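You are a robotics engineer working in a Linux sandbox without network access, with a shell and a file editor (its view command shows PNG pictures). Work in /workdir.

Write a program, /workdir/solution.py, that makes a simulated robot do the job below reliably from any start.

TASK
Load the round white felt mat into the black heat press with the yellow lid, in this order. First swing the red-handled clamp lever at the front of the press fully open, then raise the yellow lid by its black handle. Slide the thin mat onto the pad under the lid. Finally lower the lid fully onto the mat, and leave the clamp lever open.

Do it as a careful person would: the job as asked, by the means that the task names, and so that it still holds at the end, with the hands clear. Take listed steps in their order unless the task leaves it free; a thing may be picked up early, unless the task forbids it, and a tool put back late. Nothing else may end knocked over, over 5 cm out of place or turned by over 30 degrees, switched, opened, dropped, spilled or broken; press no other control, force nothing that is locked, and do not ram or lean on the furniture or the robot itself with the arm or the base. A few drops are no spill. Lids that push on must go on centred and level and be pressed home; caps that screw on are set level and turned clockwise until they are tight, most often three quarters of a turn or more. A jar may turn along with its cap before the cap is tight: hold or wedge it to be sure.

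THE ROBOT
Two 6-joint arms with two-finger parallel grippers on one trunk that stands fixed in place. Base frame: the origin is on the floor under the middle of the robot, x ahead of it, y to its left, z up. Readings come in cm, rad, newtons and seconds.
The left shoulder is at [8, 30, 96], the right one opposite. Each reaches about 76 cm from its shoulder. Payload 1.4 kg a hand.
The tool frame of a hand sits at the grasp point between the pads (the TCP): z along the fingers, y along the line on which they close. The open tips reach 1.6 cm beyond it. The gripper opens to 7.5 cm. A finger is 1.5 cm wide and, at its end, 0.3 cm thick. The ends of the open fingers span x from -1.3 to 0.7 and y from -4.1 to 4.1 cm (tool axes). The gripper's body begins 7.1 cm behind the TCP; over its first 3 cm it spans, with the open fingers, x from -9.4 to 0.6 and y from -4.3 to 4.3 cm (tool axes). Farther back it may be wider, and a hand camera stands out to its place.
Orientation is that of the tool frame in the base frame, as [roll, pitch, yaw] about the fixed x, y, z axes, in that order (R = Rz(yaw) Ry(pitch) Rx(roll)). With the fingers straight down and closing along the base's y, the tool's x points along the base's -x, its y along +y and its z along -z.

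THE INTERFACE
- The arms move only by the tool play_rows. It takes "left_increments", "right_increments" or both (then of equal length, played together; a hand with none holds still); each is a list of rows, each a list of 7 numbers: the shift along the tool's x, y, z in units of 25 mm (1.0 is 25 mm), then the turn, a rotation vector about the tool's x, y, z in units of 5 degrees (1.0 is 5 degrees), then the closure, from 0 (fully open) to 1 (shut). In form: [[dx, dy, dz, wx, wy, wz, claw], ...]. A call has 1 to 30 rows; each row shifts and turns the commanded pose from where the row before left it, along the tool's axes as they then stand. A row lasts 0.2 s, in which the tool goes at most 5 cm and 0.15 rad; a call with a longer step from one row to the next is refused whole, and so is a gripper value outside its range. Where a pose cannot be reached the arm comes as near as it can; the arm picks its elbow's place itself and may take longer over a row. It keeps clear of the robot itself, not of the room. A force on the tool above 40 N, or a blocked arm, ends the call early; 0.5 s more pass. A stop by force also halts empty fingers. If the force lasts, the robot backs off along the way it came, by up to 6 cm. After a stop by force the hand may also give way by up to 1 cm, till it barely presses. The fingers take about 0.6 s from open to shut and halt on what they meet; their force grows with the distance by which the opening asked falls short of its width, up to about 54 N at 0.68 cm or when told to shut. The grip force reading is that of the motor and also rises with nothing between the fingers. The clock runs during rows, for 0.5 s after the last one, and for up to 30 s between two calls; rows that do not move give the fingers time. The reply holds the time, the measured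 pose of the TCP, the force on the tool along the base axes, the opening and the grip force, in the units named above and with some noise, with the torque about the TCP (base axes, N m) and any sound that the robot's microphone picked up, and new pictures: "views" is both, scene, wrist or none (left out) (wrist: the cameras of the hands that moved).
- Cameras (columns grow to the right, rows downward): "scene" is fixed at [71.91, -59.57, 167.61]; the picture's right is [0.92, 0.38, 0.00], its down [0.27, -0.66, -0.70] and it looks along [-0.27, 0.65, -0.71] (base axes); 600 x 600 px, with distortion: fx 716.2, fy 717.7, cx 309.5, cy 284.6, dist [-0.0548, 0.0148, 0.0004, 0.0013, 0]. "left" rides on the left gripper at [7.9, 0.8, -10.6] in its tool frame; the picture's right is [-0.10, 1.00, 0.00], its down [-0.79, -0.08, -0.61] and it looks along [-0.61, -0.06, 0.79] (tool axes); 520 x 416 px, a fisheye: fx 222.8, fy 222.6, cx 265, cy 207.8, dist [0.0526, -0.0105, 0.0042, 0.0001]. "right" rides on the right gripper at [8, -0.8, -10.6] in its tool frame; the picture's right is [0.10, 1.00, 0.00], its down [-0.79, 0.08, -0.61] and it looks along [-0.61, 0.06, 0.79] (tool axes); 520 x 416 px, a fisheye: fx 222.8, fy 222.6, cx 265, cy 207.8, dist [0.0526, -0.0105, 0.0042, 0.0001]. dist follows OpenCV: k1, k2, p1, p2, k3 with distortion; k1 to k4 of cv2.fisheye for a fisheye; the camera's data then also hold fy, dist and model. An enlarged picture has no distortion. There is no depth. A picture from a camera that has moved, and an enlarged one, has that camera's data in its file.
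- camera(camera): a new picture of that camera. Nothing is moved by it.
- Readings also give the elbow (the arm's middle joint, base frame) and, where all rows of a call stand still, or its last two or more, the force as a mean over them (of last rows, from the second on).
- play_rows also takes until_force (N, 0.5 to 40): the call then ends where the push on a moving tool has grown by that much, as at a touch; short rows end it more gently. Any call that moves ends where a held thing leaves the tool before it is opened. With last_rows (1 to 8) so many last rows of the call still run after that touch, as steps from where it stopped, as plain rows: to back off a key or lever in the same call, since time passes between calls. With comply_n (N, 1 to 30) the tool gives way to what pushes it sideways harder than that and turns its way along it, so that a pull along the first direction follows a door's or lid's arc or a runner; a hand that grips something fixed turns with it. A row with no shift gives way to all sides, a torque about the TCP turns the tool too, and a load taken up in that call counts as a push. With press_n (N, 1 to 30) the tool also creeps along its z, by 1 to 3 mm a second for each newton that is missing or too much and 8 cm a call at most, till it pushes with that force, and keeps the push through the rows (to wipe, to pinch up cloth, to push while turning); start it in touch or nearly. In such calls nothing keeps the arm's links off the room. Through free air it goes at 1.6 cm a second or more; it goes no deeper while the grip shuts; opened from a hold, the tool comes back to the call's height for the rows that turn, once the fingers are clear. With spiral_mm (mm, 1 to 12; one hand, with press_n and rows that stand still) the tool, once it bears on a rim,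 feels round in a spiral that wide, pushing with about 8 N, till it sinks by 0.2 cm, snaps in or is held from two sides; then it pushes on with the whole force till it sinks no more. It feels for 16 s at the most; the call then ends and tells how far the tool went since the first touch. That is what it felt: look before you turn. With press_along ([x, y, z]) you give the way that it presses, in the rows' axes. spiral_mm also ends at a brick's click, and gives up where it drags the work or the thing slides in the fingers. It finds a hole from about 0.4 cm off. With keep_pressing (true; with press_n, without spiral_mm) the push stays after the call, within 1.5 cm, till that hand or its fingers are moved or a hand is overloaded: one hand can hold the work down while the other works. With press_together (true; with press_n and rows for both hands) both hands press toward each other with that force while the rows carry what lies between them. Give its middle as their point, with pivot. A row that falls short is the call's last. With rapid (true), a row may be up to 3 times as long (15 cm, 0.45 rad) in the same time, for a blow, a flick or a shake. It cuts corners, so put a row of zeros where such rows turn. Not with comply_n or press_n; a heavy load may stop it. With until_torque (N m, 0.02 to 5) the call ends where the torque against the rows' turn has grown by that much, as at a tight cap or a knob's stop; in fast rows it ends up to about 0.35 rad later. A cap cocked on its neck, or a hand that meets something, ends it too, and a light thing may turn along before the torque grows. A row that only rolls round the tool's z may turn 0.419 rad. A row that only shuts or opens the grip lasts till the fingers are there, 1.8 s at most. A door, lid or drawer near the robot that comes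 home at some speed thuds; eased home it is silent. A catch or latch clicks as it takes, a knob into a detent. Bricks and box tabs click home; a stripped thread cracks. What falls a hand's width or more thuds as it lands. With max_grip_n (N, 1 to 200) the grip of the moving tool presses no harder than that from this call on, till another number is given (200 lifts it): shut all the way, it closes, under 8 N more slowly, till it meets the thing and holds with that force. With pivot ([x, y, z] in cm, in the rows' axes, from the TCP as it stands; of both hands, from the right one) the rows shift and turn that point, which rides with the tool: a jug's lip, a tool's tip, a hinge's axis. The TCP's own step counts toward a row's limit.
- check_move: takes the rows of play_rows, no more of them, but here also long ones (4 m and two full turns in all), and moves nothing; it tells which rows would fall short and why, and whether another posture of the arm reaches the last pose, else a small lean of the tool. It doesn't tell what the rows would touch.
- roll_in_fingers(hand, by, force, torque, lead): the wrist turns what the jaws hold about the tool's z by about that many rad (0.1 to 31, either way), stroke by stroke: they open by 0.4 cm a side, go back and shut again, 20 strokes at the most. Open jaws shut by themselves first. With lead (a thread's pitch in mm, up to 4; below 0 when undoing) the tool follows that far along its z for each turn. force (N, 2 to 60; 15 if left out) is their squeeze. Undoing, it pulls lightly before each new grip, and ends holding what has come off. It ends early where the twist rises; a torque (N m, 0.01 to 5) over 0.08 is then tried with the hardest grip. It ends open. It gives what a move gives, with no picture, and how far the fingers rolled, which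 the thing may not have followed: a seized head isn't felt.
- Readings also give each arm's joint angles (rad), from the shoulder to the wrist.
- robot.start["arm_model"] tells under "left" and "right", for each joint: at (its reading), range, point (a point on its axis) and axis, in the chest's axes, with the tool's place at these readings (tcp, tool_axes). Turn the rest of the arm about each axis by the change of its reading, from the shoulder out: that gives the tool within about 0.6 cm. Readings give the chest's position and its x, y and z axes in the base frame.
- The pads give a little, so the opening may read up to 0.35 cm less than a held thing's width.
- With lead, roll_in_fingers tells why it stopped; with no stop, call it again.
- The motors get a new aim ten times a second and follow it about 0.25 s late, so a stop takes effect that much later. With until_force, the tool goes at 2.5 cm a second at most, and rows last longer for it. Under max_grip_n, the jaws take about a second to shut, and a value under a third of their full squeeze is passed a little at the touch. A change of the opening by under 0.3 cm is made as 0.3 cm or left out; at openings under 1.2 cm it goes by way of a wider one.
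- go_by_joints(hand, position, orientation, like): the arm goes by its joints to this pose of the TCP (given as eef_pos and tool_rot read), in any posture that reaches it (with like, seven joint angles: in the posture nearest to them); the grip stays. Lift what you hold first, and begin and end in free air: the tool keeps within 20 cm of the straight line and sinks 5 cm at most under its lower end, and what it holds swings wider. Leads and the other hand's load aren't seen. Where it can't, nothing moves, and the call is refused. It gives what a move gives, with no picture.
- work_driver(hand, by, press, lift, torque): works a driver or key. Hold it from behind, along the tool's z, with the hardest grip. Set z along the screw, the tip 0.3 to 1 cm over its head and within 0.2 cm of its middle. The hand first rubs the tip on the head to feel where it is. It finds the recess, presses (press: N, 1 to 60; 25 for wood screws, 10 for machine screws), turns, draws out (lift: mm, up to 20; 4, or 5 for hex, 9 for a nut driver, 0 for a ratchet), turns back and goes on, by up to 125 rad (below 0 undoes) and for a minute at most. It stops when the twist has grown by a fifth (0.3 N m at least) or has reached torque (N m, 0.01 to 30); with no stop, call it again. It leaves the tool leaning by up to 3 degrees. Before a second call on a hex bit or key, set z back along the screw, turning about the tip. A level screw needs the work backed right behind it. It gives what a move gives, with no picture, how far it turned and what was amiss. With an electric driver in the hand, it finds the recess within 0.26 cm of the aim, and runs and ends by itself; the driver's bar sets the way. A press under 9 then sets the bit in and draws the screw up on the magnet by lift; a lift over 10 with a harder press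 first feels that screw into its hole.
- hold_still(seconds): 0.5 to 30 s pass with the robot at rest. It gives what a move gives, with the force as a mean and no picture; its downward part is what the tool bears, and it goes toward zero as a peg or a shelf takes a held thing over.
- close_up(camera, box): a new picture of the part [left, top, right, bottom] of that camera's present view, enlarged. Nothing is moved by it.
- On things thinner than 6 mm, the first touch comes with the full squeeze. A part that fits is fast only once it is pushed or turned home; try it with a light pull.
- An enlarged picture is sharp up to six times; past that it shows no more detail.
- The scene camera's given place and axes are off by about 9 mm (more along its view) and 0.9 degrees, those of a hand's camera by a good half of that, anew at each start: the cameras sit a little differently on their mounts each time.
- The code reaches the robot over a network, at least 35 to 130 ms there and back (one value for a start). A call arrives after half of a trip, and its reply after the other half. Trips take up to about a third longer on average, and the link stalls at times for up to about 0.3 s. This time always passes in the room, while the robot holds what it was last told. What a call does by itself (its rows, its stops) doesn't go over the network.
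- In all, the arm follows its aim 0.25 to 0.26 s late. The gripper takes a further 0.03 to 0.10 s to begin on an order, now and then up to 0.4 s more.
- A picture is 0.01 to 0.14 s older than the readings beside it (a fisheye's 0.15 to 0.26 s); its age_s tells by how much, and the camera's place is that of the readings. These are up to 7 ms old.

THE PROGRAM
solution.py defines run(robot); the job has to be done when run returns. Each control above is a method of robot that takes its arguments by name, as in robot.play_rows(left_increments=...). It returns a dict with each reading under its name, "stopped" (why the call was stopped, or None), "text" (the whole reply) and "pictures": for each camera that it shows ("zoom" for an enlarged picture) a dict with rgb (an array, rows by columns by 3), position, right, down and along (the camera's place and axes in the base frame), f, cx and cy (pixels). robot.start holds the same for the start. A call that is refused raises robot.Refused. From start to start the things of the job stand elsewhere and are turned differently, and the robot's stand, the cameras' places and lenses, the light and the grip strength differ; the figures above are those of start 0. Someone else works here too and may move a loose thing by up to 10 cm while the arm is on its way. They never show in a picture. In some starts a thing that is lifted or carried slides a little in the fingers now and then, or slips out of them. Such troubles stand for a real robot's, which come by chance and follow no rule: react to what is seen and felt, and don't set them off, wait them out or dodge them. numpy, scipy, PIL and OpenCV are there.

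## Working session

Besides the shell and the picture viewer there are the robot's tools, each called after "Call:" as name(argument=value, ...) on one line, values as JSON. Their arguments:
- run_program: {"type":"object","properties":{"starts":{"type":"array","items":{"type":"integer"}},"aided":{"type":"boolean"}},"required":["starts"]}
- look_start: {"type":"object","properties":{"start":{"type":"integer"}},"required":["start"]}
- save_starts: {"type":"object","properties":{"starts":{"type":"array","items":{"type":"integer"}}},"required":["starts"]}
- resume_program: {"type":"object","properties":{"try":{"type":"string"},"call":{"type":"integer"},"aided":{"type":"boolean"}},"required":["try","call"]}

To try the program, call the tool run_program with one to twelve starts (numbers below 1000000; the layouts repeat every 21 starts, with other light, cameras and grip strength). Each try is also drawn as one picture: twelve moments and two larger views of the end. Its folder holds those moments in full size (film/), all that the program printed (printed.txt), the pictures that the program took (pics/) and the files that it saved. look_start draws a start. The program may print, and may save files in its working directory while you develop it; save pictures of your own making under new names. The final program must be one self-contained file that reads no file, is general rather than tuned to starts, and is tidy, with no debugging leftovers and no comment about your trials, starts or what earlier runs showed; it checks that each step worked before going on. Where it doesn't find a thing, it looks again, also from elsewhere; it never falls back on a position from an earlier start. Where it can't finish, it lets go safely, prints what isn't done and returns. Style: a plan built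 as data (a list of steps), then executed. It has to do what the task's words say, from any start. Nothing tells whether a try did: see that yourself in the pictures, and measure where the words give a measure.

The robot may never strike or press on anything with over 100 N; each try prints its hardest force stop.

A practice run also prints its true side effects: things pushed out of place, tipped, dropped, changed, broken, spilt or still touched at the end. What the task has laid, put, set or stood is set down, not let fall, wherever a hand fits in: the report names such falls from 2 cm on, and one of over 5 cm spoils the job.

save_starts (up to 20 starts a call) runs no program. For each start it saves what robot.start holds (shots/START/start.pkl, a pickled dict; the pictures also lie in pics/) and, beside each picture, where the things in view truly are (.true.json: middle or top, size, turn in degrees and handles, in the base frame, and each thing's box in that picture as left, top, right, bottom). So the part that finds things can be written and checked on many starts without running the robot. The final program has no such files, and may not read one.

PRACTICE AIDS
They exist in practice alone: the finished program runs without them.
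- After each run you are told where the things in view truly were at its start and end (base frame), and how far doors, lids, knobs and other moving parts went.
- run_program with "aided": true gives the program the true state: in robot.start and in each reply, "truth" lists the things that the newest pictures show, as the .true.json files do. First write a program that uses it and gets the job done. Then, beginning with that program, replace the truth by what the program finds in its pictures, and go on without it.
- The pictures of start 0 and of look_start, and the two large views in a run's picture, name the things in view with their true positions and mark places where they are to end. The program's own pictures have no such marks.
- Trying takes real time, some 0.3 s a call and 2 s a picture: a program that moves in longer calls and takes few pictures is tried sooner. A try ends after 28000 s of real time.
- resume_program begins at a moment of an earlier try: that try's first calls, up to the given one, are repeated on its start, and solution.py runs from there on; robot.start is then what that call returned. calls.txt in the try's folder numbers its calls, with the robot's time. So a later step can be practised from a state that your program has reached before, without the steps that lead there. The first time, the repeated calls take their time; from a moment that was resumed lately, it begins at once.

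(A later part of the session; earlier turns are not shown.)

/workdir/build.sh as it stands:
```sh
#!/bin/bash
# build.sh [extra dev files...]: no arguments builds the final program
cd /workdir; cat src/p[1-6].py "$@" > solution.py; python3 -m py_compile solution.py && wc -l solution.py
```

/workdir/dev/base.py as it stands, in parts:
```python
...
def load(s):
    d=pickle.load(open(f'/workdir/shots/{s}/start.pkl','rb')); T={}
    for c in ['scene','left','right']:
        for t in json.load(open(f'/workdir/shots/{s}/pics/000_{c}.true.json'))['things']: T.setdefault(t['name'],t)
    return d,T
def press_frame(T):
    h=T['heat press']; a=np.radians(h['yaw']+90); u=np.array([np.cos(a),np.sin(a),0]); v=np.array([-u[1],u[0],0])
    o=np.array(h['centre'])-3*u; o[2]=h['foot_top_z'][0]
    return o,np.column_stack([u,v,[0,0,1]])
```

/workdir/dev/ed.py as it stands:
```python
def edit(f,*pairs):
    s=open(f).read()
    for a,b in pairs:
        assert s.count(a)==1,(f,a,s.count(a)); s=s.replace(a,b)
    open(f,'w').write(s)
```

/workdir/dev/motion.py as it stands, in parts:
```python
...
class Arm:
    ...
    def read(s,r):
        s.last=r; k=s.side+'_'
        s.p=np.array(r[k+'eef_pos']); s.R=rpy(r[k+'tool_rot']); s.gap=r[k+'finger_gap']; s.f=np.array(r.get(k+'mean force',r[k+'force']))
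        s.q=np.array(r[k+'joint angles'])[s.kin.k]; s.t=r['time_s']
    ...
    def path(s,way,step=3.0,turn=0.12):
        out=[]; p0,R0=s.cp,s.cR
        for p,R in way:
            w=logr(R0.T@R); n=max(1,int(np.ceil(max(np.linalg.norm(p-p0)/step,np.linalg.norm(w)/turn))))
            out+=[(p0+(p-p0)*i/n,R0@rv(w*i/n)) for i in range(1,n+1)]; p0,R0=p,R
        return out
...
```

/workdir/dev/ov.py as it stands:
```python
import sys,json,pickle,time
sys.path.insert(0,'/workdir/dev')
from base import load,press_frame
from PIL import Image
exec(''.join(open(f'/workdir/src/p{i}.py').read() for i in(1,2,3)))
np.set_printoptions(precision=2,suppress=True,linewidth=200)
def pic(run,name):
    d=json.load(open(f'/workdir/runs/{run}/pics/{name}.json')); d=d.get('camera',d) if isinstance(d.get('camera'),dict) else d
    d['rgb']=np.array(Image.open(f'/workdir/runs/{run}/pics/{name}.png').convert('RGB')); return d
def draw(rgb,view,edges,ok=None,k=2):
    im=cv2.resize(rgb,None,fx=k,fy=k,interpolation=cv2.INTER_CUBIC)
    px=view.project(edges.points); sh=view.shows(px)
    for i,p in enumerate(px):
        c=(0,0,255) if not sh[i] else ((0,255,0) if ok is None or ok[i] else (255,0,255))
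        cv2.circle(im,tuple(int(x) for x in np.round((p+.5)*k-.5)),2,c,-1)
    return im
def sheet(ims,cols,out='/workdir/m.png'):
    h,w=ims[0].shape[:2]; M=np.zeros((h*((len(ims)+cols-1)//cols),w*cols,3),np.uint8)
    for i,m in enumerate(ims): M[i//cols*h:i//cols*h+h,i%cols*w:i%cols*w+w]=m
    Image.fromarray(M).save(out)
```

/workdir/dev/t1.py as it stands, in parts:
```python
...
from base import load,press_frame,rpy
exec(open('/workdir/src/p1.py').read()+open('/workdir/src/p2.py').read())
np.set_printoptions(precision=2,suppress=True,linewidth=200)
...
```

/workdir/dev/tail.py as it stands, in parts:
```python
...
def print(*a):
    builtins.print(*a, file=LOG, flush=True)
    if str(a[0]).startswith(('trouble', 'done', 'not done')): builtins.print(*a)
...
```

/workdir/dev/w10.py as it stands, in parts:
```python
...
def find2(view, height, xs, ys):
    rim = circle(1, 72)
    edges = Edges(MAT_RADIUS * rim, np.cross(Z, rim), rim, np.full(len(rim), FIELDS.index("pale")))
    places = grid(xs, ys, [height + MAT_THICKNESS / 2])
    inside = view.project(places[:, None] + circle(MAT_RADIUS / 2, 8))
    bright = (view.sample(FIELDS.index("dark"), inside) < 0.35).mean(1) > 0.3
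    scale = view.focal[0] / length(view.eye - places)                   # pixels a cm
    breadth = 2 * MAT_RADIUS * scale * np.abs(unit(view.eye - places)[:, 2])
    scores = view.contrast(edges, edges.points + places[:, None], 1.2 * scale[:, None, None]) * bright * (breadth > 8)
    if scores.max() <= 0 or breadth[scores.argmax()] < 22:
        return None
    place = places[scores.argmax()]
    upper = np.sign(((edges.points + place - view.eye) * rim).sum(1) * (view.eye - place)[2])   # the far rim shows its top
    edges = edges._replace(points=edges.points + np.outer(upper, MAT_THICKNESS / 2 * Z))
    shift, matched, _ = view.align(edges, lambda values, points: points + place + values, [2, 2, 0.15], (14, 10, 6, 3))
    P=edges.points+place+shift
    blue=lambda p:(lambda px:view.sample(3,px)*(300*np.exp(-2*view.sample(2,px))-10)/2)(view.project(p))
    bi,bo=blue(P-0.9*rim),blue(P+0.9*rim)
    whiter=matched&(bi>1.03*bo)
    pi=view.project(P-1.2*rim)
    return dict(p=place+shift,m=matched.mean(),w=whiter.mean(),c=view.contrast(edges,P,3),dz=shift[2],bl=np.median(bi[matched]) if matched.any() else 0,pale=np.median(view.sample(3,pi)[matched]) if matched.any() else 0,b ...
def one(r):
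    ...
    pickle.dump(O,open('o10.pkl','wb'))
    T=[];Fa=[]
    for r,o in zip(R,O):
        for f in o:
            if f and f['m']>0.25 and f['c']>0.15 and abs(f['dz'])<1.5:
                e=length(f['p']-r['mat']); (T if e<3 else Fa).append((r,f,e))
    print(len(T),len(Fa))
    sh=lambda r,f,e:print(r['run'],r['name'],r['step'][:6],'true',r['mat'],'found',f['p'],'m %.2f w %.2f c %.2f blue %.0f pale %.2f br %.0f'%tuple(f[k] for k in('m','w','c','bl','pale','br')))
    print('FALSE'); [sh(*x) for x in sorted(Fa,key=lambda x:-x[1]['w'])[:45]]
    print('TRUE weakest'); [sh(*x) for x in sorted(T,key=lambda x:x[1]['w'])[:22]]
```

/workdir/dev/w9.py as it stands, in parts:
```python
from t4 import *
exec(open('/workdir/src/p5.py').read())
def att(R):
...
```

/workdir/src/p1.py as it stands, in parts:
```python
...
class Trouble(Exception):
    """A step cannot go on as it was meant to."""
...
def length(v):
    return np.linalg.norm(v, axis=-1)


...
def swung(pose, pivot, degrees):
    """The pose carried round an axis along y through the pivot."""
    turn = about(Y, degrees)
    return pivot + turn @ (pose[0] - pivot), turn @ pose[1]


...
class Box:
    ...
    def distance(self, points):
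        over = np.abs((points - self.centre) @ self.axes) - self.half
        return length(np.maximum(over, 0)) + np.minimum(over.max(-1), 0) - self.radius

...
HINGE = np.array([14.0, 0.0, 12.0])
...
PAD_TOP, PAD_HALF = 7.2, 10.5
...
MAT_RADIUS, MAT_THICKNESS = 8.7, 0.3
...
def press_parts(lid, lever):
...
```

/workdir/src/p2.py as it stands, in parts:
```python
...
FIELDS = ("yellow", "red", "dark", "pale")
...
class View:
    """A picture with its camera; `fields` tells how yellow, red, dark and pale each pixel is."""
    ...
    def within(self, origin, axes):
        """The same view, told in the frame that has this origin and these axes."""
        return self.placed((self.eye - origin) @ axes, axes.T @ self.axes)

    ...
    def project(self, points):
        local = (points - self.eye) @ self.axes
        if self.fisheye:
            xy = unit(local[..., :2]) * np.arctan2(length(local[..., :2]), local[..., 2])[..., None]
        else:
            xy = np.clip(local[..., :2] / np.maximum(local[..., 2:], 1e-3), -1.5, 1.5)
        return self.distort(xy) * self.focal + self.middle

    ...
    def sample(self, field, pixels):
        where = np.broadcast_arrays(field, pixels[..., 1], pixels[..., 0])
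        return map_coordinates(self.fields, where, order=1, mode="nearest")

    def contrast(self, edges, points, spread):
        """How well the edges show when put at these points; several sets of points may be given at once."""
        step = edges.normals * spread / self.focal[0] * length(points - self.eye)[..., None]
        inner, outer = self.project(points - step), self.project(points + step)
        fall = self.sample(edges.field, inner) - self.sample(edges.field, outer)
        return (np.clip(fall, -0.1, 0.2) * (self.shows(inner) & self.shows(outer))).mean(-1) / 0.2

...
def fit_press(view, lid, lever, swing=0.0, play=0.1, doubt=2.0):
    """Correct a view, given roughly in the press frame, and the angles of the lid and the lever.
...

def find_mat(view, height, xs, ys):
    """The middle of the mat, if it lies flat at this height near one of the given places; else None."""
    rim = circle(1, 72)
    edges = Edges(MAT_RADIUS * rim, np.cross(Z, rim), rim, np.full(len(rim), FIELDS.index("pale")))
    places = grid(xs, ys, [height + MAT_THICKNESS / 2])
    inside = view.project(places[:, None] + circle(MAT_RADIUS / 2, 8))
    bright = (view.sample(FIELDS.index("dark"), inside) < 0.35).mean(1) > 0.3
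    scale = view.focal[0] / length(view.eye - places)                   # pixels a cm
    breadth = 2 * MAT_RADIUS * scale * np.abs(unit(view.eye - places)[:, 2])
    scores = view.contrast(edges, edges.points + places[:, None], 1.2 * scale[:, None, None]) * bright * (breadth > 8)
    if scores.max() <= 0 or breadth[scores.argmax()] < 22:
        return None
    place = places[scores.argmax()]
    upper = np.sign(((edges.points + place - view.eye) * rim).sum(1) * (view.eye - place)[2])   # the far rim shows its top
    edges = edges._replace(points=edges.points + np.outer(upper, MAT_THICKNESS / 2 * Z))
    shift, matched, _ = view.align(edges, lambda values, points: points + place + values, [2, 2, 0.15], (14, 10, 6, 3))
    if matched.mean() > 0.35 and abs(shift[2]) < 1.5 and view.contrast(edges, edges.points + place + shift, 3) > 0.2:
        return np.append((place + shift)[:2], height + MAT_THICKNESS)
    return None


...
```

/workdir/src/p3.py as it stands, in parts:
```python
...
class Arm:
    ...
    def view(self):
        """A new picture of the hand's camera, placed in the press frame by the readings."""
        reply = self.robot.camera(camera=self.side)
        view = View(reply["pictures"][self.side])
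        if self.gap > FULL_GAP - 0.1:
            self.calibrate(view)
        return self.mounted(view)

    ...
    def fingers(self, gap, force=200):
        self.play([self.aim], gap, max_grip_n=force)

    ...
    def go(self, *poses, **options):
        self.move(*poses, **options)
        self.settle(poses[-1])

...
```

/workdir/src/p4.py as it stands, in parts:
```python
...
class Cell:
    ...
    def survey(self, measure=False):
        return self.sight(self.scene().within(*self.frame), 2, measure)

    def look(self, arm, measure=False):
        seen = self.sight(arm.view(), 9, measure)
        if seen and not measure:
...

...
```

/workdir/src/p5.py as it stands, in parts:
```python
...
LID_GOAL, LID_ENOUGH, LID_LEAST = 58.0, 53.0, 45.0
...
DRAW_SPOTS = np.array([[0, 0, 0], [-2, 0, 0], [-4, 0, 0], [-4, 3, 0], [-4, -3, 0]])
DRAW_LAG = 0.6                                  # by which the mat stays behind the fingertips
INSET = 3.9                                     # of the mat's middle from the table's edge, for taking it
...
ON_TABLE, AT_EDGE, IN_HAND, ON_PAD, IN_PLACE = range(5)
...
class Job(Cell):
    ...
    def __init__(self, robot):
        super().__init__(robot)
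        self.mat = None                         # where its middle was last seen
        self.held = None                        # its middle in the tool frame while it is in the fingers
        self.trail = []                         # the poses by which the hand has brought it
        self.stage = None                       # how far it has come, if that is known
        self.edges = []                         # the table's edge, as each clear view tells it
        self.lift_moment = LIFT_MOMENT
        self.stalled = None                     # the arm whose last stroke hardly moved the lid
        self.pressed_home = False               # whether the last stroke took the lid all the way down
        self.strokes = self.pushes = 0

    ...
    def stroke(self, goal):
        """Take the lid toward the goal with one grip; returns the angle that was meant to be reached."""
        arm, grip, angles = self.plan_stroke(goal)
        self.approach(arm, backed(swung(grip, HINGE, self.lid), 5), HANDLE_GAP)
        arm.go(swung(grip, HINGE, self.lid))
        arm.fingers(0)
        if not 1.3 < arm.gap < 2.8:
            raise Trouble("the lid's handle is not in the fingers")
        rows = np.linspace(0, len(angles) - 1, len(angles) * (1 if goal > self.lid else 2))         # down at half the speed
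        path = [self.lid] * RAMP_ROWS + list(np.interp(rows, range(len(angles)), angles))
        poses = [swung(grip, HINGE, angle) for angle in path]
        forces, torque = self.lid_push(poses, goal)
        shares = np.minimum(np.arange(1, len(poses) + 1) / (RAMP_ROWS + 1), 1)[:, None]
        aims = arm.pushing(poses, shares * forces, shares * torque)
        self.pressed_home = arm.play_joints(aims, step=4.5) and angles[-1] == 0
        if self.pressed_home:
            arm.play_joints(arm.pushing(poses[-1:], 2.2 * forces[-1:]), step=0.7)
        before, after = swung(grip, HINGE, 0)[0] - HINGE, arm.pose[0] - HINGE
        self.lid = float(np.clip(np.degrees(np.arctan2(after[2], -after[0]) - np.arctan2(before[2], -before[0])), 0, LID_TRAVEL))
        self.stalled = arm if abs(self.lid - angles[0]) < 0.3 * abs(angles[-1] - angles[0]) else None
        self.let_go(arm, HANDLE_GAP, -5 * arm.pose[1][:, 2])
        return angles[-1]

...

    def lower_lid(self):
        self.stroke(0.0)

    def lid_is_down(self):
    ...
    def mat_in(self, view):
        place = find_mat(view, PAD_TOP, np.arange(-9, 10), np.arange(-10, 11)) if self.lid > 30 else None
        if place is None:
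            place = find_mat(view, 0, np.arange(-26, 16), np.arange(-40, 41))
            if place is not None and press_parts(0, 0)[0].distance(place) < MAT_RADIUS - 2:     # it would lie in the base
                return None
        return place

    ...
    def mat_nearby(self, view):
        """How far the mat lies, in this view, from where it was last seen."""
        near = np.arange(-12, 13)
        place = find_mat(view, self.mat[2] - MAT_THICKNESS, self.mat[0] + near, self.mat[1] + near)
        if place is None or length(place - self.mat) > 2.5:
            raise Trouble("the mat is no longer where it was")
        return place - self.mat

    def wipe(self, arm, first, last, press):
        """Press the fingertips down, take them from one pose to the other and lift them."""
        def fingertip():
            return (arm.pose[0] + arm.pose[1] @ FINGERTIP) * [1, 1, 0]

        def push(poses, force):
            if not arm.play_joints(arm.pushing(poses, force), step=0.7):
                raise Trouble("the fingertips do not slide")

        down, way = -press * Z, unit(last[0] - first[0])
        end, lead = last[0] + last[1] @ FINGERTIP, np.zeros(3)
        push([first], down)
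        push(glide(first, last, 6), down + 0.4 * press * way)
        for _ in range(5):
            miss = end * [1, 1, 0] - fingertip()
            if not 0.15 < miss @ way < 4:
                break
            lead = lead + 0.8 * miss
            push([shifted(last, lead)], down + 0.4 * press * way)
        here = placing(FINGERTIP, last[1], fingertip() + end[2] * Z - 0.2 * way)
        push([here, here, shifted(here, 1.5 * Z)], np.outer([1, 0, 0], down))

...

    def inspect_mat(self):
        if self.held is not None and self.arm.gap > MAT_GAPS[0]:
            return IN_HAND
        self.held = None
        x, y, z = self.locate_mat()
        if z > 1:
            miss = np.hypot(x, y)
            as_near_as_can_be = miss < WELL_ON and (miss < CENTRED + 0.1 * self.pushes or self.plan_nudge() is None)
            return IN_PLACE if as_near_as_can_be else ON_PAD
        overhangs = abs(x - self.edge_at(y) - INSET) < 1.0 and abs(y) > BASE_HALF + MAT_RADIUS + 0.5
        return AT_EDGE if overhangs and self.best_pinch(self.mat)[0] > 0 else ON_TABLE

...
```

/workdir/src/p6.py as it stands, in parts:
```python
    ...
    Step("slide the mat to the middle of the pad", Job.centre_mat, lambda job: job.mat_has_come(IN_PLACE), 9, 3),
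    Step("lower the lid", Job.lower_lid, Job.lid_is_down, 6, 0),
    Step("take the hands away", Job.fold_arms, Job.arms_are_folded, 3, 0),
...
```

```bash
cd /workdir/dev && python3 - <<'EOF'
import re
s=open('w10.py').read()
s=s.replace("br=breadth[scores.argmax()])","br=breadth[scores.argmax()],wh=np.median((view.sample(3,pi)-view.sample(2,pi))[matched]) if matched.any() else 0)")
s=s[:s.index("    T=[];Fa=[]")]+'''    T=[];Fa=[]
    for r,o in zip(R,O):
        for k,f in enumerate(o):
            if f and f['m']>0.3 and f['c']>0.15 and abs(f['dz'])<1.5 and (k==0 or press_parts(0,0)[0].distance(f['p'])>6.7):
                e=length(f['p']-r['mat']); (T if e<3 else Fa).append((r,f,e))
    print(len(T),len(Fa))
    sh=lambda r,f,e:print(r['run'],r['name'],r['step'][:6],'true',r['mat'],'found',f['p'],'m %.2f wh %.2f c %.2f blue %.0f pale %.2f br %.0f'%tuple(f[k] for k in('m','wh','c','bl','pale','br')))
    print('FALSE'); [sh(*x) for x in sorted(Fa,key=lambda x:-x[1]['wh'])[:14]]
    print('TRUE weakest'); [sh(*x) for x in sorted(T,key=lambda x:x[1]['wh'])[:10]]
    print('TRUE worst'); [sh(*x) for x in sorted(T,key=lambda x:-x[2])[:6]]
    W=[]
    for s in range(40):
        d,Tt=load(s); o,F=press_frame(Tt)
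        v=fit_press(View(d['pictures']['scene']).within(o,F),0,0,2).view
        f=find2(v,0,np.arange(-26,16),np.arange(-40,41)); W.append(f and (round(float(f['wh']),2),round(float(f['m']),2)))
    print(W)
'''
open('w10.py','w').write(s)
EOF
export OMP_NUM_THREADS=1 OPENBLAS_NUM_THREADS=1; time python3 w10.py
```

```text
299 51
FALSE
039_start13 183_scene slide  true [-0.2  0.5  7.3] found [ 8.11 34.42  0.15] m 0.31 wh 1.16 c 0.34 blue 121 pale 1.41 br 103
036_start17 186_scene slide  true [ 0.  -0.   7.3] found [7.09 8.38 7.35] m 0.35 wh 1.15 c 0.40 blue 108 pale 1.50 br 112
039_start14 111_scene raise  true [-3.2 23.1  0.1] found [0.09 7.67 7.35] m 0.32 wh 1.15 c 0.45 blue 101 pale 1.50 br 68
036_start17 084_scene raise  true [-11.9  24.7   0.1] found [7.05 8.42 7.35] m 0.33 wh 1.14 c 0.38 blue 101 pale 1.48 br 112
036_start17 086_scene raise  true [-11.9  24.7   0.1] found [7.02 8.37 7.35] m 0.33 wh 1.10 c 0.35 blue 106 pale 1.44 br 112
041_start21 204_scene slide  true [-0.   0.1  7.3] found [-8.67 -6.99  7.34] m 0.38 wh 1.09 c 0.34 blue 104 pale 1.20 br 51
041_start40 150_scene raise  true [-6.1 25.5  0.1] found [-10.25   5.22   7.35] m 0.31 wh 0.96 c 0.42 blue 101 pale 1.16 br 63
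039_start16 063_scene raise  true [-11.2  24.5   0.1] found [-4.84 -3.79  7.34] m 0.31 wh 0.88 c 0.24 blue 87 pale 1.08 br 51
039_start19 124_left raise  true [-6.1 25.5  0.1] found [ 10.71 -23.33   0.14] m 0.32 wh 0.86 c 0.36 blue 77 pale 1.22 br 37
041_start21 090_left raise  true [-6.8 26.   0.1] found [ 10.74 -22.97   0.14] m 0.32 wh 0.86 c 0.37 blue 75 pale 1.28 br 38
041_start15 073_right raise  true [-4.4 25.3  0.1] found [ 11.23 -22.86   0.13] m 0.33 wh 0.84 c 0.40 blue 72 pale 1.23 br 36
039_start13 097_left raise  true [-12.3  25.5   0.1] found [ 10.85 -23.47   0.14] m 0.32 wh 0.83 c 0.45 blue 74 pale 1.23 br 35
039_start6 088_left raise  true [-6.4 25.2  0.1] found [ 5.33 -8.59  7.33] m 0.33 wh 0.83 c 0.37 blue 82 pale 1.13 br 47
036_start8 114_left raise  true [-7.  26.9  0.1] found [ 10.74 -22.76   0.13] m 0.31 wh 0.82 c 0.35 blue 71 pale 1.20 br 37
TRUE weakest
039_start14 212_scene slide  true [-0.   0.5  7.3] found [ 1.94 -0.94  7.35] m 0.35 wh 1.12 c 0.36 blue 100 pale 1.47 br 63
041_start20 192_right slide  true [ 0.1 -0.1  7.3] found [ 0.29 -0.31  7.32] m 0.97 wh 1.13 c 1.00 blue 118 pale 1.37 br 32
041_start15 188_scene slide  true [-0.3  0.5  7.3] found [-0.39  0.44  7.35] m 0.56 wh 1.15 c 0.58 blue 133 pale 1.33 br 67
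041_start20 177_right slide  true [-2.4  1.9  7.3] found [-2.36  1.88  7.3 ] m 1.00 wh 1.16 c 1.00 blue 125 pale 1.39 br 34
041_start23 154_right lower  true [-0.1  0.2  7.3] found [-0.22 -0.03  7.35] m 0.42 wh 1.18 c 0.42 blue 133 pale 1.37 br 82
041_start30 171_right lower  true [0.  0.1 7.3] found [-0.15  0.02  7.32] m 0.51 wh 1.18 c 0.51 blue 143 pale 1.33 br 83
036_start9 216_right lower  true [0.  0.4 7.3] found [-0.11  0.3   7.31] m 0.49 wh 1.18 c 0.49 blue 130 pale 1.41 br 86
041_start30 169_scene slide  true [0.  0.1 7.3] found [ 0.02 -0.07  7.34] m 0.64 wh 1.19 c 0.65 blue 150 pale 1.30 br 66
041_start33 199_scene slide  true [-0.   0.5  7.3] found [0.03 0.48 7.34] m 0.50 wh 1.19 c 0.52 blue 136 pale 1.37 br 89
036_start18 050_scene raise  true [-13.6  23.4   0.1] found [-13.71  23.29   0.11] m 0.83 wh 1.19 c 1.00 blue 145 pale 1.33 br 106
TRUE worst
039_start14 212_scene slide  true [-0.   0.5  7.3] found [ 1.94 -0.94  7.35] m 0.35 wh 1.12 c 0.36 blue 100 pale 1.47 br 63
036_start8 137_left draw t true [-17.4  23.6   0.1] found [-17.93  23.98   0.47] m 0.88 wh 1.51 c 0.97 blue 196 pale 1.60 br 145
041_start23 121_right slide  true [-1.7  7.6  7.3] found [-1.94  8.15  7.37] m 0.92 wh 1.43 c 0.97 blue 173 pale 1.48 br 24
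041_start30 087_right troubl true [-10.   25.    0.1] found [-10.41  24.62   0.  ] m 0.64 wh 1.26 c 0.65 blue 154 pale 1.39 br 234
041_start33 089_scene raise  true [-12.2  24.8   0.1] found [-11.86  24.36   0.14] m 0.50 wh 1.39 c 0.50 blue 178 pale 1.49 br 68
039_start11 049_scene raise  true [-7.6 24.5  0.1] found [-7.52 24.    0.13] m 0.68 wh 1.38 c 1.00 blue 161 pale 1.53 br 75
[(1.52, 0.92), (1.43, 0.67), (1.37, 0.68), (1.56, 0.58), (1.51, 0.71), (1.39, 1.0), (1.35, 0.65), (1.42, 0.67), (1.39, 0.96), (1.41, 0.93), (1.68, 0.76), (1.43, 0.94), (1.58, 0.24), (1.62, 0.96), (1.51, 1.0), (1.28, 0.72), (1.51, 0.54), (1.42, 0.56), (1.24, 0.68), (1.4, 0.97), (1.51, 0.67), (1.65, 0.51), (1.38, 0.65), (1.51, 0.68), (1.64, 0.68), (1.45, 0.58), (1.46, 0.68), (1.38, 0.75), (1.32, 0.57), (1.61, 0.68), (1.3, 0.62), (1.42, 0.71), (1.56, 0.65), (1.38, 0.72), (1.44, 0.25), (1.43, 0.65), (1.47, 0.92), (1.48, 0.65), (1.56, 0.69), (1.51, 0.53)]
real	0m44.755s
user	1m13.415s
sys	0m5.401s
```

```bash
cd /workdir && python3 - <<'EOF'
import sys; sys.path.insert(0,'/workdir/dev')
from ed import edit
edit('src/p2.py',
('''def find_mat(view, height, xs, ys):
    """The middle of the mat, if it lies flat at this height near one of the given places; else None."""
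''','''def find_mat(view, height, xs, ys, share=0.35):
    """The middle of the mat, if it lies flat at this height near one of the given places; else None.

    At least this share of its rim has to show, with white inside it.
    """
'''),
('''    if matched.mean() > 0.35 and abs(shift[2]) < 1.5 and view.contrast(edges, edges.points + place + shift, 3) > 0.2:
        return np.append((place + shift)[:2], height + MAT_THICKNESS)
    return None
''','''    if matched.mean() < share or abs(shift[2]) > 1.5 or view.contrast(edges, edges.points + place + shift, 3) < 0.2:
        return None
    inside = view.project(place + shift + (MAT_RADIUS - 1.2) * rim[matched])
    whiteness = view.sample(FIELDS.index("pale"), inside) - view.sample(FIELDS.index("dark"), inside)
    return np.append((place + shift)[:2], height + MAT_THICKNESS) if np.median(whiteness) > 0.97 else None
'''))
edit('src/p5.py',
("""        place = find_mat(view, PAD_TOP, np.arange(-9, 10), np.arange(-10, 11)) if self.lid > 30 else None
        if place is None:
            place = find_mat(view, 0, np.arange(-26, 16), np.arange(-40, 41))
""","""        place = find_mat(view, PAD_TOP, np.arange(-9, 10), np.arange(-10, 11), 0.5)
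        if place is None:
            place = find_mat(view, 0, np.arange(-26, 16), np.arange(-40, 41), 0.5)
"""),
("""        arm.go(swung(grip, HINGE, self.lid))
        arm.fingers(0)
""","""        if goal < LID_LEAST < self.lid:
            self.watch_mat(arm)
        arm.go(swung(grip, HINGE, self.lid))
        arm.fingers(0)
"""),
("""    def wipe(self, arm, first, last, press):
""","""    def watch_mat(self, arm):
        \"\"\"A last look before the lid covers the mat.\"\"\"
        for seen in filter(None, (self.look(arm), self.survey())):
            place = self.mat_in(seen.view)
            if place is not None and length(place - self.mat) > MAT_MOVED:
                raise Trouble("the mat is no longer where it was")

    def wipe(self, arm, first, last, press):
"""),
("length(place - self.mat) > 2.5:","length(place - self.mat) > MAT_MOVED:"),
("DRAW_LAG = 0.6 ","MAT_MOVED = 2.5                                 # a larger difference between two looks is no error of the cameras\nDRAW_LAG = 0.6 "),
("""    def inspect_mat(self):
""","""    def inspect_mat(self):
        if self.covering and self.lid < LID_LEAST:
            return IN_PLACE
"""),
("""    def lower_lid(self):
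""","""    def lower_lid(self):
        self.covering = True
"""),
("""        self.pressed_home = False ""","""        self.covering = False                   # whether the lid has been sent down on the mat
        self.pressed_home = False """),
)
edit('src/p6.py',("Job.lid_is_down, 6, 0)","Job.lid_is_down, 7, 4)"))
EOF
./build.sh dev/tail.py; cat > dev/ok.py <<'EOF'
# verdicts from the dev logs
import sys,glob,re
for d in sorted(glob.glob(f'/workdir/runs/{sys.argv[1]}_start*'),key=lambda d:int(d.split('start')[1])):
    L=open(d+'/log.txt').read().split('\n')
    print(d.split('/')[-1],[l[9:45] for l in L if l.startswith('trouble')],L[-2][:20])
EOF
```

```text
1461 solution.py
```

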